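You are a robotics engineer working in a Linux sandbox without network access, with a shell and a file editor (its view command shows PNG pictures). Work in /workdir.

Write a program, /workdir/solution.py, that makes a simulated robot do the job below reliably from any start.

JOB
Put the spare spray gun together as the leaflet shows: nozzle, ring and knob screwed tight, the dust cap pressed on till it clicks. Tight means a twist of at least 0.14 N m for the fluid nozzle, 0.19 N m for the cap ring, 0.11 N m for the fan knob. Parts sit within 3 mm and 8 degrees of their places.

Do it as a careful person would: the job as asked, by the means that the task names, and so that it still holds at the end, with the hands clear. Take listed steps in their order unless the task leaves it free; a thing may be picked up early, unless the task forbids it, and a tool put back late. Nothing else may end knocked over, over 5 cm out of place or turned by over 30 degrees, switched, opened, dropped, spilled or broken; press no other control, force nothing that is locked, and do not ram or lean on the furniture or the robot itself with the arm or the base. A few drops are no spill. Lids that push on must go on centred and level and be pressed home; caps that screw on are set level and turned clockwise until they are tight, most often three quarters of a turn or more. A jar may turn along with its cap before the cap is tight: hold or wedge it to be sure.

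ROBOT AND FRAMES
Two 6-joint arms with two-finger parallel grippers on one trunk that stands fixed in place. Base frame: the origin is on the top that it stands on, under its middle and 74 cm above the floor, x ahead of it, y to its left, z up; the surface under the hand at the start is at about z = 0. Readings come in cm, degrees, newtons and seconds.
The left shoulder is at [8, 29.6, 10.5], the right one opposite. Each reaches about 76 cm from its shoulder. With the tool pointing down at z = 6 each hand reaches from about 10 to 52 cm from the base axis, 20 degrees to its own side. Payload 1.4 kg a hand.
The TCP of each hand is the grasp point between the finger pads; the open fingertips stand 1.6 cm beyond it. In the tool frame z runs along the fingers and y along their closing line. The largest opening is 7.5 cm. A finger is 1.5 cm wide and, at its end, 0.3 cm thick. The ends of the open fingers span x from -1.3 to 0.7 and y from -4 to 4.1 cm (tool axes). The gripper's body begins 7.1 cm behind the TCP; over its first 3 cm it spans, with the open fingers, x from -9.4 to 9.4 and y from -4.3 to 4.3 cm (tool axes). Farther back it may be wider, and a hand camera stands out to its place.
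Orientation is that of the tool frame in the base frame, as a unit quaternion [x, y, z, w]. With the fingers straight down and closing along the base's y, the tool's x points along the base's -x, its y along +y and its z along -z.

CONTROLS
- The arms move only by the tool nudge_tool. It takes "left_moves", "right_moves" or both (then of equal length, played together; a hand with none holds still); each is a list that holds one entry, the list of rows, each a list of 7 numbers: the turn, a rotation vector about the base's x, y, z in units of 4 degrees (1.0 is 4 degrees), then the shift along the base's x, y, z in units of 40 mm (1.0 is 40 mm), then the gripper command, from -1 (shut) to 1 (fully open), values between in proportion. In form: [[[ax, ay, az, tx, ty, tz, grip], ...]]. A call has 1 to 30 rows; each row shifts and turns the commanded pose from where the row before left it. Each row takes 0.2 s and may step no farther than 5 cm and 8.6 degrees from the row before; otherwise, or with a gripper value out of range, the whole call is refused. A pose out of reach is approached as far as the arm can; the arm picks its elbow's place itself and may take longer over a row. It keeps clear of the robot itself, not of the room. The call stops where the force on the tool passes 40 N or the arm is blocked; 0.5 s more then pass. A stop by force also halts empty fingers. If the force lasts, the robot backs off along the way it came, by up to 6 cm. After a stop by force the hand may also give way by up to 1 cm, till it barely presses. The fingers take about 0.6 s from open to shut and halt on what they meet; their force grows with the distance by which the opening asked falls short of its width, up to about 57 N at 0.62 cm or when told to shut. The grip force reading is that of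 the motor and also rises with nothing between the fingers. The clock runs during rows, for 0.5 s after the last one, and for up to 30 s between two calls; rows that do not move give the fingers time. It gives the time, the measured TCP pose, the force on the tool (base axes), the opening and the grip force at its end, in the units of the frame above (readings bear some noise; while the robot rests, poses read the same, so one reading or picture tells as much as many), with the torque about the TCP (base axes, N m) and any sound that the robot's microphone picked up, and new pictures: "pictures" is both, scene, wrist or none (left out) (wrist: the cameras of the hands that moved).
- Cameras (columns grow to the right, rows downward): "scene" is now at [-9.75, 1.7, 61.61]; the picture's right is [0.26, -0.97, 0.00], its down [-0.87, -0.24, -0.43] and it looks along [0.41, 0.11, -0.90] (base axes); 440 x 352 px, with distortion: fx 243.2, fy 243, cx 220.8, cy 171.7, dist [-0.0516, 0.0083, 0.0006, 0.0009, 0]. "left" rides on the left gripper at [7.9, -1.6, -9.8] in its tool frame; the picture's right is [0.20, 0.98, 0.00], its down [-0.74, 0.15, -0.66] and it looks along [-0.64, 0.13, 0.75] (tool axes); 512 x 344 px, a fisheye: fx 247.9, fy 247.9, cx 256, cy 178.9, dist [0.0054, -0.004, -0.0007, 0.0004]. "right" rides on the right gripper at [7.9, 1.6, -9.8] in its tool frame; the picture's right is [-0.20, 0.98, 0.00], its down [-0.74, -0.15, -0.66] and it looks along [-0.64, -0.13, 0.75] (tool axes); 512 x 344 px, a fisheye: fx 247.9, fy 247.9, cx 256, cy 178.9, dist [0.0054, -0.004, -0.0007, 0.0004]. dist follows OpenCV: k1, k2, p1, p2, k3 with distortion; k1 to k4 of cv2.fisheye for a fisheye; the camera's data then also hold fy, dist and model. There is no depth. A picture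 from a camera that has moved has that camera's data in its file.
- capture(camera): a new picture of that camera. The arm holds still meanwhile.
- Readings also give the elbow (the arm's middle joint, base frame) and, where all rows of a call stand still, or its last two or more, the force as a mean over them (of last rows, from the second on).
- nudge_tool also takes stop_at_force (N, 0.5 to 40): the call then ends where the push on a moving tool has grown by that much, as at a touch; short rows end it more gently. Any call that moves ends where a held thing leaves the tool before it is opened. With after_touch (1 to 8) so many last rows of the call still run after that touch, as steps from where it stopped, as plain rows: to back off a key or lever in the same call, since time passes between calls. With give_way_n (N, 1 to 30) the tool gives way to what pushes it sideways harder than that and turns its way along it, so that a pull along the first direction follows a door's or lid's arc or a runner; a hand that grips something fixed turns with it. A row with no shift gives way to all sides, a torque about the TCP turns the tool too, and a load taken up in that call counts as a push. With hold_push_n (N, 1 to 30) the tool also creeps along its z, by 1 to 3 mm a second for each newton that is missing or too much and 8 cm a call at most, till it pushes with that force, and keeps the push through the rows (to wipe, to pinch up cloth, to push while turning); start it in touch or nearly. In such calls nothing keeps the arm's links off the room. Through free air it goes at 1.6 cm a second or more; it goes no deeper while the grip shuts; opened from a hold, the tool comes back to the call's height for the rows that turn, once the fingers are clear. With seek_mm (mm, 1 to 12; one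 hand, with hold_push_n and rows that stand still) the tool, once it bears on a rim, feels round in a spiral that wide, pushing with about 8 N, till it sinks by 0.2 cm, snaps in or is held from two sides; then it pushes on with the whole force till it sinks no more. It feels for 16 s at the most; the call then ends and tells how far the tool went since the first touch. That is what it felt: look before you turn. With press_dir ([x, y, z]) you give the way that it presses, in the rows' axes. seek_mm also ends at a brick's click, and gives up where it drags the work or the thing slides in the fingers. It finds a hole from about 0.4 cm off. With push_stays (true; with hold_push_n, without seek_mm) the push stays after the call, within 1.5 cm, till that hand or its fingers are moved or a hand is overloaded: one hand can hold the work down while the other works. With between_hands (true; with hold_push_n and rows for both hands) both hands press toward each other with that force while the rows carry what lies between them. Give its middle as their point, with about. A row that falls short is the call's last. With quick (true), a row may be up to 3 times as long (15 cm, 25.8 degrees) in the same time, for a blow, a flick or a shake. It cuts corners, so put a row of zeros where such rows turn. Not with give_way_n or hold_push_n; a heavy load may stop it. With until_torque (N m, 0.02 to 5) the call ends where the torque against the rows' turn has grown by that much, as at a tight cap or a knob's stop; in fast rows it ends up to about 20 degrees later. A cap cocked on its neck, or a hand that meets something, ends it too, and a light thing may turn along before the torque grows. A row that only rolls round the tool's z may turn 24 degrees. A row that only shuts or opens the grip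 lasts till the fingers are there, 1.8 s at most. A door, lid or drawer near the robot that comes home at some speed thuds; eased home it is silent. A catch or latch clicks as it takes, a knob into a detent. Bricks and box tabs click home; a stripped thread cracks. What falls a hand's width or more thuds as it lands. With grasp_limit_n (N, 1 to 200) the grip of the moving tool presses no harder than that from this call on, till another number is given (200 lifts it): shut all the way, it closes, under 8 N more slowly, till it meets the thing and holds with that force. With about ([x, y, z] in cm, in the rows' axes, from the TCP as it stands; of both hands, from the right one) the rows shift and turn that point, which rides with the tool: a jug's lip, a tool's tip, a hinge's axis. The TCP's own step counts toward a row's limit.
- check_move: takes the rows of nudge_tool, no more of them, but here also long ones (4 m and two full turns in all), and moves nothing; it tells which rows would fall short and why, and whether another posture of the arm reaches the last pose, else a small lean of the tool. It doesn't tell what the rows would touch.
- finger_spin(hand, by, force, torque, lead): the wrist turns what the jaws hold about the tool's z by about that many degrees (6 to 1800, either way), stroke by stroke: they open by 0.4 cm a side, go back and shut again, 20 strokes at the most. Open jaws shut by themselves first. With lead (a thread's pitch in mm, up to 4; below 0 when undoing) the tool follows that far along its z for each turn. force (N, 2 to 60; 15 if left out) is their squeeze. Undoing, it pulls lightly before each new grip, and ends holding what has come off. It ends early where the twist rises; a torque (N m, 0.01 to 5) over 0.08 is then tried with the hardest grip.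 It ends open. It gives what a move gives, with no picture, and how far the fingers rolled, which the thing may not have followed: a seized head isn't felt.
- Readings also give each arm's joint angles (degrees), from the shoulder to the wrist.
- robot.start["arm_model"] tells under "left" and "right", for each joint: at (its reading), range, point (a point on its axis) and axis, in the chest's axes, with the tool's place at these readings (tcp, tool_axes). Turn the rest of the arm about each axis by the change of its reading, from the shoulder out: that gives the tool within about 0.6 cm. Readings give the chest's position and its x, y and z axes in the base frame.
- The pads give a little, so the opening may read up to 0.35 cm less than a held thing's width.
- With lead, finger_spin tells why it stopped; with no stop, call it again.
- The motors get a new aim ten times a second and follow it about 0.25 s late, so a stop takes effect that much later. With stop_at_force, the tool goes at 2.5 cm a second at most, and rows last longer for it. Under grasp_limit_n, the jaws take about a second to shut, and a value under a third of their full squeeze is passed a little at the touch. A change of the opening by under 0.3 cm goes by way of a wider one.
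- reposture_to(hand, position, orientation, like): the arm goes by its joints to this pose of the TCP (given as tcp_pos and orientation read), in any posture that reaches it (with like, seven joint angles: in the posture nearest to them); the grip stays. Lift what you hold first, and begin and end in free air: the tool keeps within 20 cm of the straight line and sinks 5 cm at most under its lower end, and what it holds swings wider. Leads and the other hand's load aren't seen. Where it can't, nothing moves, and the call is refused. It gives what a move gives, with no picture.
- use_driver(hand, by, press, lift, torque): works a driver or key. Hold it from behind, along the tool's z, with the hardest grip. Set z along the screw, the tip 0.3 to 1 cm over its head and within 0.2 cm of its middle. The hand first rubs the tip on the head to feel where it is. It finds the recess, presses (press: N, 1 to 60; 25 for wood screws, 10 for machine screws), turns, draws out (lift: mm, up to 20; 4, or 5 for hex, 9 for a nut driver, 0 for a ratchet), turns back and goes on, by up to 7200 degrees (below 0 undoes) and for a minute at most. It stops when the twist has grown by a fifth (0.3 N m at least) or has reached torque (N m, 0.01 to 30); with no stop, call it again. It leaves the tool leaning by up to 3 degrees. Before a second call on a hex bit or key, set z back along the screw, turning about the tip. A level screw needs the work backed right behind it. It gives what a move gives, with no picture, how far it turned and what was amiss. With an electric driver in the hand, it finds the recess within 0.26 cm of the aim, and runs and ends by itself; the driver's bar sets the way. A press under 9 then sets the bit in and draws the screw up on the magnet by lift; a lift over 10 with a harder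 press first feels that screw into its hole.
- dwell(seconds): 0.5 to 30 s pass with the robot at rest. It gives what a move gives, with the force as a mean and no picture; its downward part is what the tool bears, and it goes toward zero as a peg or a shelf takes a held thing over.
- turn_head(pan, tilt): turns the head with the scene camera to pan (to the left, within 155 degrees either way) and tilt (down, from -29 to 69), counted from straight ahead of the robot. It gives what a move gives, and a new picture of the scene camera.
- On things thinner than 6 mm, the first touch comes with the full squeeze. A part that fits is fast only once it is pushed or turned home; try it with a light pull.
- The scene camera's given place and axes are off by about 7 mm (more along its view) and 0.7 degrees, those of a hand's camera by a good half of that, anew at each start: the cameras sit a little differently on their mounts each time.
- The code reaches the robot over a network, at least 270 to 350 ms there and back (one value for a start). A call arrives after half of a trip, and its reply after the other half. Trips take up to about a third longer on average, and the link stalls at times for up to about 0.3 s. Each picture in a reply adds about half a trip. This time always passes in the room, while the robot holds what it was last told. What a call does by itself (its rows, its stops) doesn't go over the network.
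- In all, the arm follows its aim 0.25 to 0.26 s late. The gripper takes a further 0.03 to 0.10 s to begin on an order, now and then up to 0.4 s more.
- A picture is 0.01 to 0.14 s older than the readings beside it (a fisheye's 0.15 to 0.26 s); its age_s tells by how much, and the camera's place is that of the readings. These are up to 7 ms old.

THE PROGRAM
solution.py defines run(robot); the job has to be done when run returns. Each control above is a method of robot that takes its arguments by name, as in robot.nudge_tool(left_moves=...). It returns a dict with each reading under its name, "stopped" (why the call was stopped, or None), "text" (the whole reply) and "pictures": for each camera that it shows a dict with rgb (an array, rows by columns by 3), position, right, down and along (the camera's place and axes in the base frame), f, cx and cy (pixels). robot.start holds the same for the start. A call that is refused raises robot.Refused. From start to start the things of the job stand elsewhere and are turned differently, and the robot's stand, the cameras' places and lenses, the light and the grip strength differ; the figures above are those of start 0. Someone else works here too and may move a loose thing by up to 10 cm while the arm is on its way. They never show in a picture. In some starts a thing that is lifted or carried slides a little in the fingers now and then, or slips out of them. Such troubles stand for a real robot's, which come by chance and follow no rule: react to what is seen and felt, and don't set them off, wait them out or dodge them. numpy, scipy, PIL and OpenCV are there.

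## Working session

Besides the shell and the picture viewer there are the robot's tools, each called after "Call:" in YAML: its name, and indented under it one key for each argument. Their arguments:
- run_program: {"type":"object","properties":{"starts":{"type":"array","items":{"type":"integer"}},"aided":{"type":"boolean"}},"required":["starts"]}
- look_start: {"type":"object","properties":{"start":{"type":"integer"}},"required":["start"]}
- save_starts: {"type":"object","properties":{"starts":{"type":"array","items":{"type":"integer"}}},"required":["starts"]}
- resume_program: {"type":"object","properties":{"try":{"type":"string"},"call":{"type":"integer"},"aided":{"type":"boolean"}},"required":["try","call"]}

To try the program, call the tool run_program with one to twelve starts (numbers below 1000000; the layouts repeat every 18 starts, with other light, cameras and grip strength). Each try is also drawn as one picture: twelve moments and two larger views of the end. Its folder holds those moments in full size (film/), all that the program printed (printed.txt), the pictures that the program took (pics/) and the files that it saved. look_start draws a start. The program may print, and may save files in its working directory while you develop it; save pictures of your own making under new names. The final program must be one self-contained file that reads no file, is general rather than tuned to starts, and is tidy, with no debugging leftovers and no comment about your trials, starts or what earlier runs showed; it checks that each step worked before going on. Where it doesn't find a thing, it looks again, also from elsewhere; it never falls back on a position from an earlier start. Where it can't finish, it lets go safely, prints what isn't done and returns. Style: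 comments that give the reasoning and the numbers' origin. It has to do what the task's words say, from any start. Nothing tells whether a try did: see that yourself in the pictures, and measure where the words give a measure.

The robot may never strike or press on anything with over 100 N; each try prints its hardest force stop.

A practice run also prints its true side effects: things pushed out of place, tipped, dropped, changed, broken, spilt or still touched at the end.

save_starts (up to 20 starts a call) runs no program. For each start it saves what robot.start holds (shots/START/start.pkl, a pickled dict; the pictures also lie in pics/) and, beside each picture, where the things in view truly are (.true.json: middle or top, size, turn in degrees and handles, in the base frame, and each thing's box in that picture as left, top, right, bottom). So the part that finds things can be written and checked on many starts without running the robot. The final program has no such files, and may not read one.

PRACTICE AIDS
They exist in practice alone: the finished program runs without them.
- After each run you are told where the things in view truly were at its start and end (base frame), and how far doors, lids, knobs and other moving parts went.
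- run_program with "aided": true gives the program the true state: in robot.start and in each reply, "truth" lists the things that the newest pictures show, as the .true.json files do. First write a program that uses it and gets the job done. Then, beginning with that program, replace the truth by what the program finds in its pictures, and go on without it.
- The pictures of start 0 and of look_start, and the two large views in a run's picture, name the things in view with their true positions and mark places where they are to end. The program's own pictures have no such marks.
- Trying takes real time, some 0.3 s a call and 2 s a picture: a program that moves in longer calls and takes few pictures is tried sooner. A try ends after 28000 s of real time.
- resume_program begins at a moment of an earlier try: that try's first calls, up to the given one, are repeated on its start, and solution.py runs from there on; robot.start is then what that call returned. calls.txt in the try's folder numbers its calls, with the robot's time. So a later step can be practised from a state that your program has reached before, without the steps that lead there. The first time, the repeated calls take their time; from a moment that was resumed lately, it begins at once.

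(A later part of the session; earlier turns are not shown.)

```bash
cd /workdir; cat src/g_find.py src/d_parts.py
```

```text
# ---------------------------------------------------------------- finding things

def on_table(x, y, heading):
    return pose((x, y, 0), turn(Z * heading))


def onto_plane(picture, camera, pixels, z):
    """Where the rays of these pixels meet the level plane at height z."""
    rays = picture.rays(pixels) @ camera[:3, :3].T
    return camera[:3, 3] + rays * ((z - camera[2, 3]) / np.minimum(rays[..., 2], -1e-3))[..., None]


def brass_likeness(picture):
    r, g, b = np.moveaxis(cv2.GaussianBlur(picture.rgb, (0, 0), 0.8), -1, 0)
    warm = (r + g) / 2
    return np.clip(((warm - b) / (warm + 10) - 0.22) / 0.15, 0, 1) * (g > 0.65 * r)


def placed_points(points, places):
    """Points of a thing, for many places (x, y, heading) on the table."""
    c, s = (f(np.radians(places[:, 2:])) for f in (np.cos, np.sin))
    x, y, z = points.T
    return np.stack([places[:, :1] + c * x - s * y, places[:, 1:2] + s * x + c * y, np.tile(z, (len(places), 1))], -1)


def grid(*ranges):
    return np.stack(np.meshgrid(*[np.arange(*r) for r in ranges], indexing="ij"), -1).reshape(-1, len(ranges))


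def find_leaflet(picture, camera, hidden):
    """The leaflet's pose and how well its print correlates there. hidden marks the robot's pixels."""
    shade = np.array([["#+.".index(c) for c in row] for row in LEAFLET_PRINT], np.float32)
    row, column = np.indices(shade.shape)
    up = 30.4 - 1.5 * (row + 0.5)
    face = np.stack([column - 20.5, -9.65 + 0.5 * up, 0.866 * up], -1)
    view = inv(camera)

    def scores(places, blur, stride):
        grey = cv2.GaussianBlur(picture.rgb.mean(-1), (0, 0), blur)
        model = cv2.GaussianBlur(shade, (0, 0), blur / 3)[::stride, ::2].ravel()
        pixels = picture.project(apply(view, placed_points(face[::stride, ::2].reshape(-1, 3), places)))
        u, v = np.moveaxis(np.clip(np.rint(pixels), 0, picture.size - 1).astype(int), -1, 0)
        seen = picture.inside(pixels, 0) & ~hidden[v, u]
        n = seen.sum(1, keepdims=True) + 1e-6
        a, b = ((w - (w * seen).sum(1, keepdims=True) / n) * seen for w in (grey[v, u], model))
        return (a * b).sum(1) / np.sqrt((a * a).sum(1) * (b * b).sum(1) + 1e-6) * (n[:, 0] / len(model)) ** 0.3

    places = grid((30, 80, 2.0), (-50, 60, 2.0), (-150, -20, 6.0))
    coarse = np.concatenate([scores(chunk, 3.5, 2) for chunk in np.array_split(places, 20)])
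    best = (-1, None)
    for place in places[np.argsort(-coarse)[:8]]:
        for step, blur in ((1, 2.2), (0.5, 1.2), (0.25, 1.2)):
            near = place + grid((-2, 3), (-2, 3), (-2, 3)) * vec(1, 1, 2) * step
            score = scores(near, blur, 1)
            place = near[score.argmax()]
        best = max(best, (score.max(), place), key=lambda found: found[0])
    return on_table(*best[1]), best[0]


def find_gun(picture, camera, hidden):
    """The gun's pose and the support of its outline: it is sought under each patch of brass colour."""
    brass = brass_likeness(picture) * ~hidden
    count, _, stats, middles = cv2.connectedComponentsWithStats((brass > 0.5).astype(np.uint8))
    grey = picture.rgb.mean(-1)
    likeness = {"brass": brass, "iron": np.clip(2.2 - 2.2 * grey / np.median(grey), 0, 1)}
    view, best = inv(camera), (None, 0.0)
    for i in np.argsort(-stats[1:, cv2.CC_STAT_AREA])[:4] + 1:
        spot = onto_plane(picture, camera, middles[i], 10.5)
        for heading in range(-90, 121, 15):
            prior = view @ on_table(*spot[:2], heading)
            start = slide_to_edges(picture, GUN, prior, reach=5, likeness=likeness)
            fit = Fit(picture, GUN, prior, (2, 2, 0.8, 0.7, 0.7, 10), start=start, reach=4)
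            brass_edge = fit.contour.materials == "brass"
            inside = picture.sample(fit.contour.pixels - 2 * fit.contour.normals, brass)[brass_edge]
            score = fit.support * (0.5 + 0.5 * min(1, 2 * inside.sum() / max(len(inside), 1)))
            if score > best[1]:
                T = camera @ fit.T
                best = on_table(T[0, 3], T[1, 3], bearing(T[:, 0])), score
    return best


def covered(picture, T, pieces, grow=0):
    """The pixels of a shape whose pose in the camera's frame is T."""
    mask = np.zeros(picture.rgb.shape[:2], np.uint8)
    for piece in pieces:
        corners = piece.outline(inv(T)[:3, 3]) if isinstance(piece, Solid) else piece.points
        if len(corners) < 16:
            corners = np.linspace(corners, np.roll(corners, -1, 0), 6, endpoint=False, axis=1).reshape(-1, 3)
        seen = apply(T, corners)
        pixels = np.rint(picture.project(seen[seen[:, 2] > -0.3 * np.linalg.norm(seen, axis=1)])).astype(np.int32)
        if len(pixels) > 2:
            cv2.fillPoly(mask, [pixels], 1)
    return cv2.dilate(mask, np.ones((2 * grow + 1,) * 2)) > 0


def ramp(value, low, high):
    return np.clip((value - low) / (high - low), 0, 1)


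# Hue (degrees), its tolerance, and the saturations from which a colour begins to count and counts fully.
# They were measured against the table's colour.
HUES = {"blue": (-105, 25, 0.08, 0.18), "red": (28, 11, 0.2, 0.35), "yellow": (74, 13, 0.17, 0.28),
        "gold": (70, 14, 0.05, 0.12), "brown": (45, 13, 0.06, 0.13)}
WORK_AREA = vec(2, -60), vec(64, 60)


class View:
    """A picture from a known place, in which to find parts. Its colours are taken against the table's.

    scenery: the known things, as (pieces, pose in the camera's frame); hidden: the pixels that they cover."""

    def __init__(self, picture, camera, scenery, hidden):
        self.picture, self.camera, self.scenery = picture, camera, scenery
        self.pixels = np.moveaxis(np.indices(hidden.shape)[::-1], 0, -1).astype(float)
        self.rays = picture.rays(self.pixels[::2, ::2]) @ camera[:3, :3].T
        self.shown = ~hidden & picture.inside(self.pixels, 0)
        soft = cv2.GaussianBlur(picture.rgb, (0, 0), 0.7) + 6
        samples = soft[::2, ::2][self.over_table(0)[1]]
        samples = np.log(samples if len(samples) > 200 else soft[self.shown])
        table = np.median(samples, 0)
        for width in (0.08, 0.04, 0.025):
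            d = samples - table
            weight = np.exp(-0.5 * (d.var(1) * 3 / width ** 2 + (d.mean(1) / 0.25) ** 2)) + 1e-12
            table = weight @ samples / weight.sum()
        colour = soft / np.exp(table).astype(np.float32)
        self.level = colour.mean(-1)
        r, g, b = np.moveaxis(colour, -1, 0) / (3 * self.level)
        self.hue, self.saturation = np.degrees(np.arctan2((r + g) / 2 - b, r - g)), np.hypot((r + g) / 2 - b, r - g)
        small = np.clip(np.where(self.shown, self.level, 0.9)[::3, ::3] * 128, 0, 255).astype(np.uint8)
        around = cv2.medianBlur(small, 25 if picture.fisheye else 9).astype(np.float32) / 128
        self.contrast = self.level / cv2.resize(around + 0.01, hidden.shape[::-1])
        # Things have crisp edges; the table and the shadows on it have none.
        shade = np.log(self.level + 0.15)
        self.detail = cv2.GaussianBlur(np.abs(cv2.GaussianBlur(shade, (0, 0), 0.7) - cv2.GaussianBlur(shade, (0, 0), 1.8)), (0, 0), 1)
        self.board = self.likeness("brown")
        self.bare = ramp(self.saturation, 0.06, 0.035) * ramp(self.level, 0.35, 0.5) * ramp(self.level, 1.35, 1.2)

    def over_table(self, z):
        """For every other pixel: its spot at height z, and whether that shows and is within the arms' reach."""
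        spots = self.camera[:3, 3] + self.rays * ((z - self.camera[2, 3]) / np.minimum(self.rays[..., 2:], -1e-3))
        return spots, self.shown[::2, ::2] & np.all((spots[..., :2] > WORK_AREA[0]) & (spots[..., :2] < WORK_AREA[1]), -1)

    def likeness(self, colour, on_peg=False):
        if colour in HUES:
            hue, width, low, high = HUES[colour]
            return ramp(np.abs(wrap(self.hue - hue)), 1.6 * width, 0.8 * width) * ramp(self.saturation, low, high)
        plain = ramp(self.saturation, 0.1, 0.05)
        if colour == "black":
            return plain * ramp(self.level, 0.55, 0.35)
        if colour == "white":
            if not on_peg:
                return plain * ramp(self.contrast, 1.1, 1.3)
            return ramp(self.saturation, 0.13, 0.07) * ramp(self.level, 0.45, 0.75) * self.board_outline()
        return ramp(self.detail, 0.005, 0.02)

    def board_outline(self):
        """The pixels within the outline of the largest patch of the peg board's colour."""
        mask = np.zeros(self.shown.shape, np.uint8)
        patches = cv2.findContours(((self.board > 0.5) & self.shown).astype(np.uint8), cv2.RETR_EXTERNAL, cv2.CHAIN_APPROX_SIMPLE)[0]
        if patches:
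            cv2.fillPoly(mask, [cv2.convexHull(max(patches, key=cv2.contourArea))], 1)
        return cv2.erode(mask, np.ones((3, 3)))

    def blobs(self, part, z, allowed):
        """Spots where a patch of the part's size has its colour and the surroundings have not, best first."""
        spots, usable = self.over_table(z + part.height / 2)
        usable[usable] = allowed(spots[usable])
        spots, (u, v) = spots[usable], self.pixels[::2, ::2][usable].T
        size = np.sqrt(part.radius * (part.radius + part.height) / 2) * self.picture.f[0]
        size = size / np.linalg.norm(spots - self.camera[:3, 3], axis=1)
        likeness, shown = self.likeness(part.colour, z > 1), self.shown | (part is NOZZLE)
        sums = [cv2.integral(image.astype(np.float32)) for image in (likeness * shown, shown)]

        def total(half):
            u0, u1 = (np.clip(np.rint(u + 0.5 + s * half), 0, self.picture.size[0]).astype(int) for s in (-1, 1))
            v0, v1 = (np.clip(np.rint(v + 0.5 + s * half), 0, self.picture.size[1]).astype(int) for s in (-1, 1))
            return np.array([s[v1, u1] - s[v0, u1] - s[v1, u0] + s[v0, u0] for s in sums])

        halo = 3 * (part is NOZZLE)
        inner, outer = total(0.8 * size + halo / 3), total(1.7 * size + 1.5 * halo) - total(1.1 * size + halo)
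        response = inner[0] / (0.7 * inner[1] + 0.3 * (1.6 * size) ** 2 + 1) - outer[0] / (outer[1] + 1)
        while len(response) and response.max() > 0.12:
            best = response.argmax()
            yield spots[best] * (1, 1, 0) + z * Z
            response[np.hypot(u - u[best], v - v[best]) < 2 * size[best]] = 0

    def match(self, part, T, spins=(0,), doubt=0.45, expected=False):
        """Fits the part near a pose, from starts that are spun about the vertical. Gives a score (0 to 1) and the pose.

        doubt: how far off (in the part's radii) it may be; expected: it was seen there before.
        The score weighs its edges, and its colour inside against outside."""
        view, fits, raised = inv(self.camera), [], part.lowest(T) > 1.4
        likeness, middle, lying = self.likeness(part.colour, raised), apply(T, part.middle), abs(T[2, 2]) < 0.5
        size = part.radius * self.picture.f[0] / np.linalg.norm(middle - self.camera[:3, 3])
        for spin in spins if size > 9 or lying else spins[:1]:
            spun = about(middle, Z * spin) @ T
            start = slide_to_edges(self.picture, part.pieces, view @ spun, self.scenery, int(size * doubt) + 2,
                                   {part.colour: likeness * (part is not NOZZLE)})
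            spread = turned_spread(spun[:3, :3].T, (3, 3, 0.2, 0.7, 0.7, 20 if part.period or lying else 0.1))
            spread[5, 5] += 30 ** 2 * (lying and part is AIR_CAP)
            fits.append(Fit(self.picture, part.pieces, view @ spun, spread, self.scenery, part.middle, start, reach=3))
        fit = max(fits, key=lambda fit: fit.evidence)
        away = cv2.distanceTransform((~covered(self.picture, fit.T, part.solids)).astype(np.uint8), cv2.DIST_L2, 3)
        inside, rim = self.shown & (away == 0), self.shown & (away > 1.5) & (away < 0.3 * size + 3.5)
        holes = [piece for piece in part.pieces if piece.material == "hole" and piece.faces(inv(fit.T)[:3, 3])]
        body = inside & ~covered(self.picture, fit.T, holes)
        if min(body.sum(), rim.sum()) < 5:
            return 0.0, None
        ground = (self.board if raised else np.maximum(self.bare, self.board * (part.lowest(T) > 0.4)))[rim].mean()
        score = (fit.support * ramp(inside.sum() / size ** 2 / (1 + part.height / part.radius), 0.12, 0.75)
                 * ramp(ground, 0.1, 0.5 if raised else 0.8))
        if part is NOZZLE:
            # Its colour is nearly the table's, so it has to be the one crisp thing in smooth surroundings.
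            beyond = (away > 4) & (away < 0.4 * size + 7) & (self.shown | (not expected))
            around = np.percentile(np.r_[self.detail[beyond], 0], 50 if expected else 85)
            score *= ramp(around / np.percentile(self.detail[inside], 70), 0.7, 0.3)
            score *= ramp(inside.sum() / size ** 2, 1.5, 2.5) * ramp(self.saturation[inside].mean(), 0.07, 0.045)
            score *= ramp(np.median(self.contrast[inside]), 0.35, 0.5)
        else:
            score *= ramp(likeness[body].mean() - likeness[rim].mean(), 0, 0.35 if part is SEAL else 0.6)
        return score, self.camera @ fit.T

    def shows_mouth(self, part, T):
        """From 1 to -1: whether the end that faces the camera is darker in its middle than at its rim, or not."""
        eye = unit(apply(inv(T), self.camera[:3, 3]) - part.middle)
        end = part.height * (eye[2] > 0)
        middle, rim = (self.picture.sample(self.picture.project(apply(inv(self.camera) @ T, circle(r, end, 24))), self.level)
                       for r in (0.4 * part.radius, 0.92 * part.radius))
        return ramp(abs(eye[2]), 0.2, 0.4) * (2 * ramp(np.median(middle) / np.median(rim), 0.95, 0.65) - 1), eye[2] < 0

    def find(self, part, levels, allowed, leans=(0,)):
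        """The best (score, pose) for the part resting at one of these levels and leans, on a spot that is allowed."""
        best = 0.0, None
        for z in levels:
            for spot, _ in zip(self.blobs(part, z, allowed), range(6 if len(leans) == 1 else 3)):
                for lean in leans if z < 1.4 else [0]:
                    spins = range(0, 360 if lean % 180 else part.period or 1, 30)
                    found = self.match(part, part.resting(turn(Y * lean), spot), spins)
                    best = max(best, found, key=lambda found: found[0])
                if best[0] > 0.8:
                    return best
        return best


# ---------------------------------------------------------------- the parts

class Part:
    """A part to fit. Its frame has z up its axis from the middle of its underside.

    Gripping. width: what the fingers close on; squeeze (N); tip: how far over the underside the fingertips
    end; waist: the height of the middle of the band that can be gripped.
    Heights of its underside on the gun. clear: above all that it has to pass; mouth: where the fit gets narrow;
    past: under every rim that can catch it; rest: where its own weight takes it; seat: where it has to end.
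    axis: where on the gun it goes.
    period: the turn after which it looks the same; turns and tight (N m): its thread; peg: its height in store."""

    def __init__(self, name, colour, pieces, width, squeeze, tip, waist, clear, mouth, past, rest, seat,
                 axis=np.zeros(3), period=0, turns=0, tight=0.0, peg=0.0):
        self.name, self.colour, self.pieces = name, colour, pieces
        self.width, self.squeeze, self.tip, self.waist = width, squeeze, tip, waist
        self.clear, self.mouth, self.past, self.rest, self.seat = clear, mouth, past, rest, seat
        self.axis, self.period, self.turns, self.tight, self.peg = axis, period, turns, tight, peg
        self.solids = [piece for piece in pieces if isinstance(piece, Solid)]
        self.points = np.vstack([piece.points for piece in pieces])
        self.radius, self.height = np.hypot(*self.points[:, :2].T).max(), self.points[:, 2].max()
        self.middle = Z * self.height / 2
        self.room = [pillar(self.radius, (0, self.height))]

    def lowest(self, T):
        return apply(T, self.points)[:, 2].min()

    def resting(self, R, spot):
        """The pose in which it is turned by R, has its middle over the spot, and touches the spot's level."""
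        T = pose(-R @ self.middle, R)
        return shifted(T, spot - Z * self.lowest(T))

    def upright(self, z, yaw=0.0):
        """The pose, in the gun's frame, in which it stands level at a height over its place."""
        return pose(self.axis + z * Z, turn(Z * yaw))

    def falls(self):
        """The leans (degrees) in which it can come to lie after a fall.

        The nozzle can lie on its cone, the knob on its neck's rim, and the air cap's flange props it up."""
        return {BAFFLE: [0], SEAL: [0], NOZZLE: [0, 90, 119], AIR_CAP: [0, 98], KNOB: [0, 62, 90, 180]}.get(self, [0, 90, 180])

    @property
    def two_faced(self):
        """Its outline is the same from both ends."""
        return self in (RING, DUST_CAP)

    def turned_over(self, T):
        return T @ about(self.middle, 180 * X)


def lean_of(T):
    return angle_between(T[:3, 2], Z)


def drum(radius, low, high, material, chamfer=0.04):
    return lathe([(radius - 0.03, low), (radius, low + 0.03), (radius, high - chamfer), (radius - chamfer, high)],
                 material)


def hole(radius, z):
    """A hole in the top, or at z = 0 in the underside."""
    return Mark(circle(radius, z, 20), Z if z else -Z, "hole")


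def hexagon(flats, low, high, material):
    """Two of its flats face along x."""
    return Solid(np.vstack([circle(flats / np.sqrt(3), z, 6) for z in (low, high)]) @ turn(Z * 30), material)


# The shapes are fitted to close pictures, and the heights on the gun follow from them. The fingertips reach
# under the two washers and meet the gun first, so these slide down the last bit of the post by themselves.
BAFFLE = Part("air baffle", "blue", [drum(1.75, 0, 0.8, "blue"), hole(0.52, 0.8)],
              width=3.5, squeeze=20, tip=-0.1, waist=0.4,
              clear=NEEDLE_TOP, mouth=POST_TOP, past=16.4, rest=HEAD_TOP, seat=HEAD_TOP, peg=1.8)
SEAL = Part("nozzle seal", "white", [drum(0.978, 0, 0.4, "white"), hole(0.52, 0.4)],
            width=2.0, squeeze=12, tip=-0.25, waist=0.2,
            clear=NEEDLE_TOP, mouth=POST_TOP, past=16.85, rest=16.0, seat=16.0, peg=1.8)
NOZZLE = Part("fluid nozzle", "grey",
              [hexagon(1.915, 0, 1.03, "grey"), lathe([(0.937, 1.03), (0.31, 2.215)], "grey", 20),
               Mark(circle(0.937, 1.03, 20), Z, "seam"), hole(0.17, 2.215), hole(0.55, 0)],
              width=1.9, squeeze=30, tip=0.25, waist=0.55,
              clear=NEEDLE_TOP, mouth=POST_TOP, past=16.97, rest=16.7, seat=16.4, period=60, turns=3, tight=0.14)
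AIR_CAP = Part("air cap", "red",
               [drum(1.8, 0, 0.48, "red"), drum(1.51, 0.48, 2.55, "red", 0.1), hole(0.5, 2.55), hole(1.2, 0),
                *(block((x - 0.24, x + 0.24), (-0.36, 0.36), (2.5, 3.6), "red", 0.05) for x in (-1.1, 1.1))],
               width=3.0, squeeze=35, tip=1.2, waist=1.8,
               clear=18.6, mouth=17.4, past=16.3, rest=16.0, seat=16.0, period=180)
RING = Part("cap ring", "black",
            [lathe([(2.3, 0), (2.4, 0.1), (2.4, 2.6), (2.22, 2.82)], "black"), hole(1.58, 2.82), hole(1.98, 0)],
            width=4.8, squeeze=30, tip=0.8, waist=1.4,
            clear=19.6, mouth=17.3, past=14.85, rest=14.5, seat=14.03, turns=3, tight=0.19)
DUST_CAP = Part("dust cap", "yellow", [drum(1.85, 0, 3.45, "yellow", 0.17), hole(1.55, 0)],
                width=3.7, squeeze=45, tip=1.3, waist=1.7,
                clear=19.6, mouth=19.6, past=18.0, rest=17.06, seat=16.92)
KNOB = Part("fan knob", "gold",
            [drum(0.735, 0, 0.8, "gold"), lathe([(1.1, 0.78), (1.21, 0.88), (1.21, 1.91), (0.9, 2.21)], "gold"),
             hole(0.36, 0)],
            width=2.4, squeeze=30, tip=0.7, waist=1.4,
            clear=STUD_TOP, mouth=STUD_TOP, past=12.9, rest=12.6, seat=ARM_TOP, axis=STUD, turns=6, tight=0.11)
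PARTS = [BAFFLE, SEAL, NOZZLE, AIR_CAP, RING, DUST_CAP, KNOB]      # the leaflet's order
```

```bash
cd /workdir; cat src/h_arm.py src/f_room.py
```

```text
# ---------------------------------------------------------------- calibration

class Calibration:
    """A Kalman filter for the gun's place and for what makes each hand lie elsewhere than it is read.

    Joint offsets, a slightly tilted base and the camera's seat explain the gun's looks from all sides
    to 0.4 mm. What is left is the slack: it holds only near the posture where it was seen."""

    SPREADS = {"offset": (1.2, 1, 1, 3, 2, 2.5), "slack": (0.1, 0.05, 0.05, 0.06, 0.09, 0.09),
               "base": (0.3, 0.3, 0.2, 0.6, 0.6, 0.01), "mount": (0.4, 0.4, 0.4, 0.4, 0.4, 0.4)}

    def __init__(self):
        names = [(side, name) for side in ("left", "right") for name in self.SPREADS]
        self.index = {key: slice(3 + 6 * i, 9 + 6 * i) for i, key in enumerate(names)}
        self.spread = np.concatenate([(1, 1, 2), *(self.SPREADS[name] for _, name in names)])
        self.x, self.P = np.zeros(len(self.spread)), np.diag(self.spread ** 2)

    def get(self, side, name):
        return self.x[self.index[side, name]]

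    def forget_slack(self, side, degrees_moved):
        keep = np.ones(len(self.x))
        keep[self.index[side, "slack"]] = 0.8 * np.exp(-degrees_moved / 8)
        self.x *= keep
        self.P = self.P * np.outer(keep, keep) + np.diag((1 - keep ** 2) * self.spread ** 2)

    def update(self, residual, noise):
        """Takes in a measurement, unless it is too unlikely. residual() must work from self.x."""
        before = self.x.copy()
        for _ in range(2):
            here, r, H = self.x.copy(), residual(), []
            for step in 1e-3 * np.eye(len(here)):
                self.x = here + step
                H.append((r - residual()) / 1e-3)
            H = np.array(H).T
            S = H @ self.P @ H.T + noise
            surprise = r + H @ (here - before)
            gain = self.P @ H.T @ np.linalg.inv(S)
            self.x = before + gain @ surprise
        if surprise @ np.linalg.solve(S, surprise) > 60:
            self.x = before
            return False
        self.P = self.P - gain @ S @ gain.T
        return True


# ---------------------------------------------------------------- one arm

class Setback(Exception):
    """A step did not work out, and things have to be looked at again."""


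OPEN = 7.5
# The arm folded up over its base, fingers ahead and about 30 cm high. One arm waits so while the other works.
FOLDED = vec(0, -25, 80, 75, 90, 0)
# Friction lets each motor rest this far (degrees) behind its aim; from back-and-forth steps.
DEAD_BAND = vec(0.22, 0.42, 0.5, 0.35, 0.3, 0.33)
# The base joint bears no weight, so its link floats in the gear's play.
PLAY = vec(0.13, 0, 0, 0, 0, 0)
# N m for a degree between aim and joint; from the force readings while pressing.
STIFFNESS = np.radians(vec(80, 80, 80, 40, 10, 10))


class Arm:
    """Moves one arm. Postures are those of the motors; poses are true ones, by the calibration."""

    def __init__(self, robot, side, room, calibration):
        self.robot, self.side, self.room, self.calibration = robot, side, room, calibration
        self.chain = Chain(robot.start, side)
        self.nominal_mount = nominal_mount(side)
        self.other = None
        self.part, self.held = None, None       # what the hand holds, and its pose in the tool's frame
        self.link, self.sounds = self.chain.at.copy(), ""
        self.read(robot.start)
        self.aim, self.centre, self.seen_from = self.q.copy(), np.zeros(6), self.q.copy()
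        self.opening = self.sent_opening = OPEN
        self.calibrated = False
        self.trail, self.barred = [FOLDED], []  # the corners of its ways so far, and postures at which it was held up

    def read(self, reply):
        def value(name):
            return reply[f"{self.side}_{name}"]
        T = pose(value("tcp_pos"), Rotation.from_quat(value("orientation")).as_matrix())
        self.q = self.chain.posture(value("joint angles"), T)
        self.link = np.clip(self.link, self.q - PLAY, self.q + PLAY)
        self.gap, self.force, self.moment = value("finger_gap"), vec(*value("ft_force")), vec(*value("moment"))
        self.sounds += str(reply.get("heard") or "")

    @property
    def heard_click(self):
        return "snap" in self.sounds or "click" in self.sounds

    # -- where things are

    def errors(self):
        offset, slack, base, mount = (self.calibration.get(self.side, name) for name in Calibration.SPREADS)
        return offset + slack, pose(base[:3]) @ about(self.chain.base, base[3:])

    @property
    def mount(self):
        return moved(self.nominal_mount, self.calibration.get(self.side, "mount"), np.zeros(3))

    def tools(self, postures):
        offset, base = self.errors()
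        return base @ self.chain.forward(postures + offset)[0]

    @property
    def tool(self):
        return self.tools(self.link)[0]

    @property
    def heading(self):
        return bearing(self.tool[:, 1]) - 90

    @property
    def camera(self):
        return self.tool @ self.mount

    def solve(self, poses, seed=None):
        """Postures for these poses, and how many degrees each keeps from the joints' ends (-99: none)."""
        offset, base = self.errors()
        q, reached = self.chain.inverse(inv(base) @ poses, seed)
        q = q - offset
        return q, np.where(reached, np.minimum(q - self.chain.low, self.chain.high - q).min(1), -99)

    def balls(self, postures, gap=None):
        """Middles and radii of balls that cover the hand, with its load, and of those that cover the arm."""
        hand = hand_balls(self.gap if gap is None else gap, self.nominal_mount[:3, 3])
        if self.part:
            load = *apply(self.held, self.part.middle), np.hypot(self.part.radius, self.part.height / 2)
            hand = np.vstack([load, hand])
        T = self.tools(postures)
        rods = list(zip(self.chain.links(postures), (2, 6, 6, 2)))
        return ((np.einsum("nij,bj->nbi", T[:, :3, :3], hand[:, :3]) + T[:, None, :3, 3], hand[:, 3]),
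                (np.concatenate([np.linspace(a, b, n, axis=1) for (a, b, _), n in rods], 1),
                 np.concatenate([np.full(n, r) for (_, _, r), n in rods])))

    def clearance(self, postures, skip=(), gap=None, touching=()):
        """How far (cm) the arm keeps from the room, from its own base and from the other, folded, arm.

        The things in skip do not count; those in touching count for all but the fingertips and the load."""
        postures = np.atleast_2d(postures)
        (hand, hand_radii), (arm, arm_radii) = self.balls(postures, gap)
        points, radii = np.concatenate([hand, arm[:, 4:]], 1), np.r_[hand_radii, arm_radii[4:]]
        n = TIP_BALLS + bool(self.part)
        best = np.minimum((self.room.distance(points[:, :n], (*skip, *touching)) - radii[:n]).min(1),
                          (self.room.distance(points[:, n:], skip) - radii[n:]).min(1))
        for a, b, radius in self.chain.links(postures)[:2]:
            best = np.minimum(best, (rod_distance(hand, a, b) - hand_radii - radius).min(1))
        for middles, other_radii in self.other.balls(FOLDED[None], OPEN):
            apart = cdist(points.reshape(-1, 3), middles[0]).reshape(*points.shape[:2], -1)
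            best = np.minimum(best, (apart - other_radii - radii[:, None]).min((1, 2)) - 1.5)
        for q in self.barred:
            best = np.minimum(best, 1.5 * np.linalg.norm((postures - q) / STRIDE, axis=1) - 2)
        return best

    # -- moving

    def play(self, aims, **options):
        """Sends the motors through these aims, a row each, after the fingers have gone to their opening.

        Tells why the robot stopped, if it did."""
        aims = [*aims] if self.opening == self.sent_opening else [self.aim, *aims]
        ends = np.vstack([self.aim, aims])
        T = self.chain.forward(ends)[0]
        # A row may shift by 5 cm and turn by 8.6 degrees.
        sizes = [max(np.linalg.norm((b - a)[:3, 3]) / 4.6, np.linalg.norm(rotvec(b @ inv(a))) / 8.1) for a, b in zip(T, T[1:])]
        aims = np.vstack([np.linspace(a, b, int(size) + 2)[1:] for a, b, size in zip(ends, ends[1:], sizes)])
        self.sent_opening = self.opening
        grip = float(np.clip(2 * self.opening / OPEN - 1, -1, 1))
        for i in range(0, len(aims), 30):
            chunk = aims[i:i + 30]
            T = self.chain.forward(np.vstack([self.aim, chunk]))[0]
            rows = [[*(rotvec(b[:3, :3] @ a[:3, :3].T) / 4).tolist(), *((b - a)[:3, 3] / 4).tolist(), grip]
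                    for a, b in zip(T, T[1:])]
            motor = self.q
            for aim in chunk - self.centre:
                motor = np.clip(motor, aim - DEAD_BAND, aim + DEAD_BAND)
                self.link = np.clip(self.link, motor - PLAY, motor + PLAY)
            reply = self.robot.nudge_tool(**{f"{self.side}_moves": [rows]}, **options)
            self.read(reply)
            # A row that falls short ends the call as a stop does, and the next rows count from where the hand is.
            stopped = "fell short" if "out of reach" in reply["text"] else reply["stopped"]
            self.aim = self.q + self.centre if stopped else chunk[-1].copy()
            if stopped:
                if "fell short" in stopped or "blocked" in stopped:
                    self.barred.append(self.q)
                return stopped
        return None

    def learn_centre(self, before, gain):
        """After a move through free air: a motor that turned rests at the trailing end of its dead band."""
        behind, turned = self.aim - self.q, self.q - before
        self.centre = np.clip(self.centre, behind - DEAD_BAND, behind + DEAD_BAND)
        self.centre += gain * (np.abs(turned) > 0.12) * (behind - np.sign(turned) * DEAD_BAND - self.centre)

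    @property
    def lead(self):
        """Where each aim stands in its dead band, from -1 to 1."""
        return (self.aim - self.centre - self.link) / (DEAD_BAND + PLAY)

    def aims_for(self, postures):
        """Aims that take the links through these postures, leading each by its friction and play."""
        lead, aims = self.lead, []
        for q, step in zip(postures, np.diff(np.vstack([self.link, postures]), axis=0)):
            lead = np.clip(lead + step / 0.05, -1, 1)
            aims.append(q + self.centre + lead * (DEAD_BAND + PLAY))
        return aims + aims[-1:]

    def follow(self, postures, free=True):
        """Goes through these postures; free says that nothing touches the hand at their end."""
        before = np.vstack([self.q, postures])[max(len(postures) - 2, 0)]
        stopped = self.play(self.aims_for(postures))
        if stopped:
            raise Setback(f"the {self.side} arm {stopped}")
        if free:
            self.learn_centre(before, 0.6 if len(postures) > 1 else 0.9)

    def travel(self, goal, margin=2.5):
        """Goes to a posture by a free way, if need be with less than the margin (cm)."""
        for margin in (margin, 1.2):
            way = route(self.clearance, self.q, goal, self.trail[-40:], self.chain.low, self.chain.high, margin)
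            if way is not None:
                break
        else:
            raise Setback(f"the {self.side} arm found no free way")
        self.trail.extend(way[1:])
        legs = [between(a, b, 1.25) for a, b in zip(way, way[1:])]
        # Short steps at each corner keep the lagging arm from cutting it.
        self.follow(np.vstack([np.vstack([leg[:-1], 0.75 * leg[-1] + 0.25 * np.vstack([a, leg])[-2], leg[-1]])
                               for a, leg in zip(way, legs)]))

    def postures(self, poses, seed):
        """Postures that take the tool through these poses.

        Where a joint would pass its end, it stays there, and the hand keeps its place but leans a little."""
        offset, base = self.errors()
        low, high = self.chain.low + 0.7, self.chain.high - 0.7
        postures = []
        for T in poses:
            (seed,), (room,) = self.solve(T, seed)
            if room < -12:
                raise Setback(f"a pose is out of the {self.side} arm's reach")
            q = np.clip(seed, low, high)
            for _ in range(3 if room < 0.7 else 0):
                (error,), (J,) = self.chain.miss((inv(base) @ T)[None], q + offset, 0.02)
                q = np.clip(q + np.linalg.pinv(J * (q > low) * (q < high)) @ error, low, high)
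            postures.append(q)
        return np.array(postures)

    def go(self, goal, margin=2.0):
        self.travel(self.postures([goal], None)[0], margin)

    def glide(self, goal, step=1.0, free=True):
        """Takes the tool straight to a pose, in rows of so many cm (or four times as many degrees)."""
        here = self.tool
        shift, spin = goal[:3, 3] - here[:3, 3], rotvec(goal[:3, :3] @ here[:3, :3].T)
        n = int(max(np.linalg.norm(shift), np.linalg.norm(spin) / 4) / step) + 1
        self.follow(self.postures([pose(here[:3, 3] + t * shift, turn(t * spin) @ here[:3, :3])
                                   for t in np.linspace(0, 1, n + 1)[1:]], self.q), free)

    @property
    def point(self):
        """What has to be placed exactly, in the tool's frame: the load's underside, or the fingertips."""
        return self.held[:3, 3] if self.part else Z * 1.3

    def jacobian(self):
        """That point's shift (cm) and the tool's turn (degrees) for a degree of each joint."""
        (T,), (J,) = self.chain.jacobian(self.link + self.errors()[0])
        return np.vstack([J[:3] + np.radians(np.cross(J[3:].T, T[:3, :3] @ self.point)).T, J[3:]])

    def settle(self, goal, within=(0.06, 0.06, 0.12), tries=5):
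        """Corrects the pose till the readings put the point within so many cm of its goal.

        A joint that goes on the way it went lands within about 0.05 degrees, one that turns back within 0.18.
        So each step moves those joints only that promise the least error."""
        weight = vec(*(0.06 / np.asarray(within)), 0.05, 0.05, 0.04)
        for _ in range(tries):
            error = np.r_[apply(goal, self.point) - apply(self.tool, self.point), rotvec(goal @ inv(self.tool))]
            if np.all(np.abs(error) < (*within, 2, 2, 2)):
                break
            J, best = self.jacobian() * weight[:, None], (np.inf, None)
            for chosen in np.ndindex((2,) * 6):
                step = np.linalg.pinv(J * chosen) @ (error * weight) * chosen
                doubt = np.where(step * self.lead > 0.5 * np.abs(step), 0.05, 0.18) * chosen
                cost = ((J @ step - error * weight) ** 2).sum() + ((J * doubt) ** 2).sum()
                best = min(best, (cost, step), key=lambda option: option[0])
            if not best[1].any():
                break
            step = best[1] + 0.05 * np.sign(best[1]) * (np.abs(best[1]) < 0.05)
            self.follow([np.clip(self.link + step, self.chain.low + 0.7, self.chain.high - 0.7)])
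        if np.linalg.norm(apply(goal, self.point) - apply(self.tool, self.point)) > 0.6:
            raise Setback(f"something holds the {self.side} hand off its goal")

    def give(self, force):
        """How far (degrees) the aims have to lie beyond the joints for the point to push with this force (N)."""
        return np.degrees(self.jacobian()[:3].T @ force) / 100 / STIFFNESS

    def relax(self):
        """Takes the aims back to where the arm is, so that it no longer pushes."""
        self.play([self.q + self.centre])

    def set_fingers(self, opening, **options):
        self.opening = opening
        self.play([self.aim], **options)

    def picture(self):
        if np.any(self.q != self.seen_from):
            self.calibration.forget_slack(self.side, np.linalg.norm(self.q - self.seen_from))
        self.seen_from = self.q.copy()
        return Picture(self.robot.capture(camera=self.side)["pictures"][self.side])


# ---------------------------------------------------------------- keeping clear

class Room:
    """The table and all that stands on it, as boxes and upright cylinders."""

    def __init__(self):
        self.things = {}

    def put(self, name, obstacles, T=np.eye(4)):
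        self.things[name] = [(inv(T @ place), half, radius) for place, half, radius in obstacles]

    def distance(self, points, skip=()):
        points = points.astype(np.float32)
        best = np.full(points.shape[:-1], 99.0) if "table" in skip else points[..., 2].copy()
        for name, obstacles in self.things.items():
            for view, half, radius in obstacles if name not in skip else ():
                view = view.astype(np.float32)
                x, y, z = np.moveaxis(np.abs(points @ view[:3, :3].T + view[:3, 3]) - half.astype(np.float32), -1, 0)
                side = np.hypot(np.maximum(x, 0), np.maximum(y, 0)) + np.minimum(np.maximum(x, y), 0) - radius
                d = np.hypot(np.maximum(side, 0), np.maximum(z, 0)) + np.minimum(np.maximum(side, z), 0)
                best = np.minimum(best, d)
        return best


# Degrees of each joint that move the hand about as far as one row may (4 cm or 8 degrees).
STRIDE = vec(5.5, 5.5, 6.5, 8, 8, 8)
# A little chance in each choice keeps a second try from repeating the first.
CHANCE = np.random.default_rng(0)


def between(a, b, fineness=1.0):
    """Postures on the straight way from a to b, without a."""
    n = max(1, int(np.ceil(np.linalg.norm((b - a) / STRIDE) * fineness)))
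    return np.linspace(a, b, n + 1)[1:]


def route(clearance, start, goal, known, low, high, margin):
    """The corners of a short way between two postures, or None: a roadmap whose edges are checked on demand.

    Its nodes are random ones and the known ones; by these a hand can always leave the way it came.
    Near an end that is itself closer than the margin to something, the way only has to get no closer."""
    ends = np.array([start, goal])
    at_ends = np.minimum(clearance(ends), margin) - 0.2

    def free(postures):
        away = np.linalg.norm((postures[:, None] - ends) / STRIDE, axis=2)
        return clearance(postures) >= np.minimum((at_ends + 0.7 * np.maximum(away - 0.5, 0)).min(1), margin)

    if free(between(start, goal, 3)).all():
        return ends
    for count, spread in ((200, 3), (500, 5), (900, 8)):
        along = np.clip(CHANCE.uniform(-0.3, 1.3, (count, 1)), 0, 1)
        aside = CHANCE.normal(size=(count, 6)) * STRIDE * spread * CHANCE.uniform(0.2, 1, (count, 1))
        nodes = np.vstack([known, np.clip(start + along * (goal - start) + aside, low + 3, high - 3)])
        nodes = np.vstack([ends, nodes[free(nodes)]])
        cost = np.linalg.norm((nodes[:, None] - nodes) / STRIDE, axis=2) + 1.5
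        checked = set()
        for _ in range(count):
            lengths, before = dijkstra(cost, indices=0, return_predecessors=True)
            if np.isinf(lengths[1]):
                break
            path = [1]
            while path[0]:
                path.insert(0, before[path[0]])
            for i, j in zip(path, path[1:]):
                if (i, j) not in checked and not free(between(nodes[i], nodes[j], 3)).all():
                    cost[i, j] = cost[j, i] = 0
                    break
                checked.add((i, j))
            else:
                return nodes[path]
    return None
```

```bash
cd /workdir; cat src/j_plan.py; cat tmp/dev.py tmp/t_drop.py tmp/t_data.py; cat tmp/fal.py tmp/k8.py
```

```text
# ---------------------------------------------------------------- choosing grips

# The wrist cannot point straight down as high up as the gun's top, so the hand leans forward by a pitch.
# It closes on a part's sides, and keeps that pitch, and so the part upright, until it lets go.
PITCHES = np.arange(-40, 51, 5)
SWINGS = np.arange(-140, 141, 5)     # headings, counted from the way the arm reaches out
SLACK = 2.0                         # how much wider than a part the fingers open
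TIP_CORNERS = vec((0.4, 0, 1.6), (0.7, 0, 1.3), (-0.62, 0, 1.6))
AT_GUN, AT_TABLE = ("gun", "stack"), ("table", "board")     # what the fingertips may touch there


def grip_on(part, T, heading, pitch):
    """The tool's pose for a part that lies so: the vertical through its waist runs up the middle of the blades."""
    R, waist = hand_axes(0, pitch), apply(T, Z * part.waist)
    tips = waist[2] - (part.waist - part.tip if lean_of(T) < 45 else 0.7)
    ahead = R[0] @ (0.009 * pitch - 0.08, 0, 1.3)
    return pose((*waist[:2], max(tips, 0.05)), turn(Z * heading)) @ pose((-ahead, 0, -(TIP_CORNERS @ R[2]).min()), R)


def squared_up(part, T, heading):
    """The nearest heading at which the fingers close across a lying part, or on two flats of the nozzle."""
    if 45 < lean_of(T) < 135:
        return heading - wrap(heading - bearing(T[:, 2]), 180)
    return heading - wrap(heading + 90 - bearing(T[:, 0]), 60) if part is NOZZLE else heading


def ease(arm, part, poses, rise, touching):
    """How well (over 0: feasible, up to 1) an arm can take these poses round a part, and go straight up from them."""
    flat = poses.reshape(-1, 4, 4)
    result = np.ones(len(flat))
    for lift in (0, rise):
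        good = np.flatnonzero(result > 0)
        if len(good):
            postures, room = arm.solve(pose(lift * Z) @ flat[good])
            clear = arm.clearance(postures, [part.name], part.width + SLACK, touching)
            margins = (room - 1.5) / 6, (clear - 0.3) / 2, (arm.chain.reach_left(postures) - 2) / 7
            result[good] = np.min([result[good], *margins], 0)
    return np.maximum(result, 0).reshape(poses.shape[:-2])


def spun_round(poses, spot, headings):
    """Poses for the heading 0, turned about the vertical through a spot to each of the headings."""
    return np.array([about(spot, Z * heading) for heading in headings]) @ np.array(poses)[:, None]


def widest(headings, eases):
    """The widest range of feasible headings, clockwise from above."""
    edges = np.flatnonzero(np.diff(np.r_[0, eases > 0.05, 0])).reshape(-1, 2)
    if not len(edges):
        return 0.0, 0.0
    first, end = max(edges, key=np.diff)
    return headings[end - 1], headings[first]


# Among equals, the hand that faces the way the arm reaches out leaves most room for corrections.
FACING = 1 - 0.3 * (SWINGS / 140) ** 2
# A pitch of about 22 degrees gives the best pictures and leaves the wrist room.
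LEANING = np.exp(-((PITCHES - 22) / 35) ** 2)


class Grips:
    """The ease, by pitch and heading, with which an arm can grip a part that lies so."""

    def __init__(self, arm, part, T, rise, touching):
        spot = apply(T, Z * part.waist)
        self.headings = bearing(spot - arm.chain.base) + SWINGS
        poses = spun_round([grip_on(part, T, 0, pitch) for pitch in PITCHES], spot, self.headings)
        self.ease = ease(arm, part, poses, rise, touching) * FACING * CHANCE.uniform(0.93, 1, poses.shape[:2])
        if touching is AT_GUN:
            self.ease[PITCHES < 5] = 0
        self.strokes = np.array([widest(self.headings, row) for row in self.ease])
        self.spans = self.strokes[:, 0] - self.strokes[:, 1]


# What a grip is worth that only serves to put a part down again: better placed, or stood up, or just turned.
RELAY, STAND_UP, TURN_ROUND = 1e-3, 1e-3, 1e-5


def best_pick(arm, part, T, at_gun, gun_y):
    """The best (value, heading, pitch) for taking up a loose part. With over RELAY it can go straight on the gun."""
    grips = Grips(arm, part, T, 4, AT_TABLE)
    headings = squared_up(part, T, grips.headings)
    if lean_of(T) < 45:
        onward = np.tile(at_gun.ease.max(1)[:, None], len(headings))
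        if part is AIR_CAP:
            # The heading at the gun has to bring the horns along its y.
            fits = np.abs(wrap(at_gun.headings - headings[:, None] + bearing(T[:, 0]) - gun_y, 180)) <= 2.5
            onward = (at_gun.ease[:, None] * fits).max(2)
        if part.turns:
            onward *= np.minimum(0.3 + at_gun.spans / 150, 1)[:, None]
        onward = np.maximum(onward, RELAY) * LEANING[:, None]
    elif lean_of(T) < 135:
        # Turning the hand from one end of its pitches to the other stands a lying part up.
        top_ahead = np.cos(np.radians(headings - bearing(T[:, 2]))) > 0
        needed = PITCHES[:, None] + np.where(top_ahead, 1, -1) * lean_of(T)
        onward = np.maximum(STAND_UP * ramp(np.abs(needed - 2.5), 62, 42), TURN_ROUND * LEANING[:, None])
    else:
        onward = STAND_UP * ramp(np.abs(PITCHES - 2.5), 15, 42)[:, None]
    value = grips.ease * onward * (np.abs(headings - grips.headings) <= 2.5)
    row, column = np.unravel_index(value.argmax(), value.shape)
    return value[row, column], headings[column], PITCHES[row]


# ================= development wrapper
import pickle, time, traceback, functools
DEV = dict(globals().get("DEV", {}))
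class Logged:
    def __init__(self, robot):
        self._r, self.start, self.Refused, self.log = robot, robot.start, robot.Refused, []
        self.t = 0
    def __getattr__(self, name):
        f = getattr(self._r, name)
        def call(**kw):
            r = f(**kw); self.log.append((name, kw, r)); self.t = r.get("time_s", self.t); return r
        return call
    def save(self, extra=None):
        def slim(r):
            r = dict(r); r['pictures'] = {k: {**v, 'rgb': cv2.imencode('.png', np.ascontiguousarray(v['rgb']))[1]} for k, v in (r.get('pictures') or {}).items()}
            return r
        pickle.dump(dict(start=slim(self.start), calls=[(n, kw, slim(r)) for n, kw, r in self.log], extra=extra), open('log.pkl', 'wb'))

_J = [None]
def say(*a):
    r = _J[0].robot
    with open("dbg.txt", "a") as f:
        _print(f"[{len(r.log)} {r.t:.0f}s]", *a, file=f)
_print = print
def print(*a):
    say("PRINT", *a)

def truth(name):
    r = _J[0].robot
    for _, _, rep in r.log[::-1] + [(0, 0, r.start)]:
        t = rep.get("truth") or []
        for x in (t["things"] if isinstance(t, dict) else t):
            if x["name"] == name:
                return f"TRUE {x['centre']} foot {x['foot_top_z'][0]} yaw {x['yaw']} tilt {x['tilt']}"
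    return ""

def pstr(T, part):
    return "None" if T is None else f"{apply(T, part.middle)} foot {T[2,3]:.2f} lean {lean_of(T):.0f} yaw {bearing(T[:,0]):.0f}"

class Dev(Job):
    shots = []
    def keep(self, arm, what, part, **k):
        self.shots.append(dict(call=len(self.robot.log), side=arm.side, what=what, part=part and part.name, tool=arm.tool, mount=arm.mount,
                               gun=self.gun, held=arm.held, place=self.places.get(part), gap=arm.gap,
                               fitted={p.name: T for p, T in self.fitted.items()}) | k)
    def off(self, arm, part, held):
        D = inv(self.gun) @ arm.tool @ held
        h = turn(Z * (arm.heading - bearing(self.gun[:, 0])))
        return f"fwd,side,z {(D[:3, 3] - part.axis) @ h} lean {np.degrees(D[:3, 2] @ h)[:2]} yaw {bearing(D[:, 0]):.0f} F {arm.force} gap {arm.gap}"
    def use(self, arm):
        was = arm.calibrated; super().use(arm)
        if not was: say("calibrated", arm.side, "gun", self.calibration.x[:3], {p.name[-5:]: (T[:2, 3].round(0).tolist(), round(float(self.sure[p]), 2)) for p, T in self.places.items()})
    def plan_pick(self, part, T, at_gun):
        r = super().plan_pick(part, T, at_gun); say("  plan", part.name, f"{r[0]:.2g}", r[1].side, f"heading {r[2]:.0f} pitch {r[3]}", pstr(T, part)); return r
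    def search(self, part):
        say("search", part.name); super().search(part); say("  found", pstr(self.places[part], part), round(self.sure[part], 2), truth(part.name))
    def take(self, arm, part, heading, pitch):
        self._arm = arm; say("take", part.name); super().take(arm, part, heading, pitch)
    def sight_part(self, view, part, radius):
        s, T = super().sight_part(view, part, radius); self.keep(self._arm, "table", part, place=self.places[part] if T is None else T)
        say(f"  look {s:.2f}", pstr(T, part), truth(part.name)); return s, T
    def sight_gun(self, arm, picture, reach=6):
        before = inv(arm.tool) @ self.gun; ok = super().sight_gun(arm, picture, reach)
        d = difference(before, inv(arm.tool) @ self.gun, 17 * Z)
        if not ok or np.abs(d[:3]).max() > 0.15: say("  gun", ok, d)
        return ok
    def sight_load(self, arm, picture):
        before = arm.held; ok = super().sight_load(arm, picture); self.keep(arm, "held", arm.part)
        say("  load", ok, "change", difference(before, arm.held, arm.part.middle), self.off(arm, arm.part, arm.held) if arm.tool[2, 3] > 11 else arm.gap, truth(arm.part.name)); return ok
    def sight_fitted(self, arm, picture, part):
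        T = super().sight_fitted(arm, picture, part)
        self.keep(arm, "after", part, **({} if T is None else dict(fitted={p.name: t for p, t in (self.fitted | {part: T}).items()})))
        say("  sits", part.name, pstr(T, part), truth(part.name)); return T
    def lower(self, arm, over):
        follow = arm.follow
        def logged(postures, **k):
            try: follow(postures, **k)
            finally: say("    star" if len(postures) > 9 else "    sink", self.off(arm, arm.part, arm.held))
        arm.follow = logged
        say("    from", self.off(arm, arm.part, arm.held))
        try: super().lower(arm, over)
        finally: del arm.follow
    def sight_horns(self, arm, picture):
        super().sight_horns(arm, picture)
        if AIR_CAP in self.done and DUST_CAP not in self.fitted: say(f"  horns {self.horns_askew():.1f} gun y {bearing(self.gun[:, 1]):.0f}", truth("air cap"))
    turned = dict.fromkeys(PARTS, 0.0)
    def screw(self, part):
        try: super().screw(part)
        finally: say("  screwed", part.name, pstr(self.fitted.get(part), part), truth(part.name))
    def shut(self, arm, part, squeeze, *a):
        try: super().shut(arm, part, squeeze, *a)
        finally:
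            if part not in self.fitted or abs(arm.gap - part.width) > 0.2: say("  shut", arm.gap, squeeze, "F", arm.force)
    def put_down(self, arm, at_gun):
        part = arm.part; say("put down", part.name); super().put_down(arm, at_gun); say("  at", pstr(self.places[part], part))
    def regrip(self, part):
        r = super().regrip(part); say("regrip", part.name, r[0].side, "pitch", round(lean_of(r[1]) - 180), np.round(r[2]), "gap", r[0].gap); return r
    def take_off(self, part):
        say("take off", part.name); super().take_off(part)
    def twist(self, arm, part, held, first, last, **o):
        b = arm.heading; r = super().twist(arm, part, held, first, last, **o); self.turned[part] += wrap(b - arm.heading - 150) + 150
        say(f"  twist {first:.0f}>{last:.0f} at {arm.heading:.0f} total {self.turned[part]:.0f} M {self.resistance(arm, part):.2f}", self.off(arm, part, held), "STOP" if r and "torque" in r else r or "", arm.sounds); return r
    def press(self, part):
        try: super().press(part)
        finally: say("  sounds", [a.sounds for a in self.arms], truth("air cap"))

def run(robot):
    np.set_printoptions(precision=2, suppress=True, linewidth=250)
    robot = Logged(robot)
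    job = _J[0] = globals().get("Trial", Dev)(robot)
    try:
        job.work()
    except Exception:
        say(traceback.format_exc()); _print(traceback.format_exc()[-400:])
    say("end"); _print("time", robot.t, "calls", len(robot.log))
    robot.save(job.shots)

def true_of(name):
    r = _J[0].robot
    for _, _, rep in r.log[::-1] + [(0, 0, r.start)]:
        t = rep.get("truth") or []
        for x in (t["things"] if isinstance(t, dict) else t):
            if x["name"] == name: return x

class Dropper(Dev):
    def drop(self, arm, height, tilt):
        part = arm.part
        spots = grid((14, 45, 2.0), (-30, 31, 2.0), (0, 1))
        spots = spots[(self.room.distance(spots, ["table"]) > 6) & (flat_distance(spots, arm.tool[:3, 3]) < 22)]
        pitch = 180 - lean_of(arm.tool)
        goals = np.array([pose(spot + Z * height, hand_axes(bearing(spot - arm.chain.base) + self.rng.uniform(-70, 70), pitch + tilt * self.rng.choice([-1, 1]) * self.rng.uniform(.7, 1)))
                          for spot in spots[self.rng.integers(len(spots), size=400)]])
        q, room = arm.solve(goals); good = (room > 3) & (arm.clearance(q) > 1)
        if good.any(): arm.travel(q[good][0])
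        arm.set_fingers(part.width + 1.5); arm.set_fingers(0); arm.play([arm.aim] * 3)
        say("DROPPED", part.name, height, tilt, good.sum(), arm.tool[:3, 3])
        self.attempt(self.check_load, arm); self.recover()

class Trial(Dropper):
    def around(self, arm, part):
        x = true_of(part.name); spot = vec(*x["centre"]) + (0.6, 0, 0)
        self.forget(part); self.room.put(part.name, [pillar(2.5, (0, 4))], pose(spot * (1, 1, 0)))
        arm = min(self.arms, key=lambda a: flat_distance(a.chain.base, spot) + 15 * self.folded(a)); self.use(arm); arm.opening = OPEN
        for side in (-70, 0, 70):
            if self.face(arm, spot * (1, 1, 0) + 7.5 * Z, side, 0, 15):
                arm.picture(); self.keep(arm, "fallen", part, place=None, leaflet=self.leaflet, q=arm.q, true=true_of(part.name), x=self.calibration.x.copy())
        say("TRUE", part.name, truth(part.name))
    def work(self):
        self.rng = np.random.default_rng(int(abs(self.robot.start["left_tcp_pos"][0] * 1000)))
        self.persist(self.look_round, tries=3)
        for part in [NOZZLE, KNOB, AIR_CAP, DUST_CAP, RING]:
            if not self.persist(self.fetch, part, tries=4): continue
            arm = next(a for a in self.arms if a.part)
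            self.attempt(self.drop, arm, self.rng.choice([7, 10, 14]), self.rng.choice([20, 55, 55]))
            self.attempt(self.search, part)
            self.attempt(self.around, arm, part)
from sh import *
def cases():
    out=[]
    for s in (0,2,3,4,6,8,9,11,14,15):
        S=[x for x in shots(f'020_start{s}') if x['what']=='fallen']
        for p in PARTS:
            V=[x for x in S if x['part']==p.name]
            if V: out.append((s,p,V))
    return out
if __name__=='__main__':
    C=cases(); pickle.dump([(s,p.name,[{k:v for k,v in x.items() if k not in('pic',)}|dict(raw=loadlog_cache[x['run']]['calls'][x['call']-1][2]['pictures'][x['side']]) for x in V]) for s,p,V in C],open('fallen.pkl','wb')) if 0 else 0
    tiles=[]
    for s,p,V in C:
        if not p.name.endswith(tuple(sys.argv[1:])): continue
        for x in (V+V[-1:]*2)[:3]:
            cam=x['tool']@x['mount']; c=x['pic'].project(apply(inv(cam),vec(*x['true']['centre'])+(0.8,0,0))); c=np.clip(c,55,x['pic'].size-56).astype(int)
            tiles.append(draw(x['pic'],[],1.5,(*(c-55),*(c+55)),f"{s} t{x['true']['tilt']}"))
    sheet('a.png',tiles,9)
from k7 import *
from fal import cases
def views_of(s,V):
    job,arm=setup(s,V[0]); out=[]
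    for x in V:
        job.calibration.x=x['x'].copy(); arm.q=arm.link=x['q']; arm.gap=x['gap']; arm.other.q=FOLDED
        out.append(job.view(x['pic'],arm))
    return job,out
if __name__=='__main__':
  for s,p,V in cases():
    if p is not DUST_CAP: continue
    job,views=views_of(s,V); spot=vec(*V[0]['true']['centre']); row=[]
    for v in views:
        sc,T=v.find(p,[0],lambda spots: flat_distance(spots,spot)<4,p.falls())
        if T is None: continue
        eye = unit(apply(inv(T), v.camera[:3, 3]) - p.middle); end = p.height * (eye[2] > 0)
        m,r=(np.median(v.picture.sample(v.picture.project(apply(inv(v.camera) @ T, circle(r, end, 24))), v.level)) for r in (0.4 * p.radius, 0.92 * p.radius))
        row.append(f"{sc:.2f} lean {lean_of(T):.0f} cos {eye[2]:.2f} ratio {m/r:.2f}")
    print(s,V[0]['true']['tilt'],row)
```

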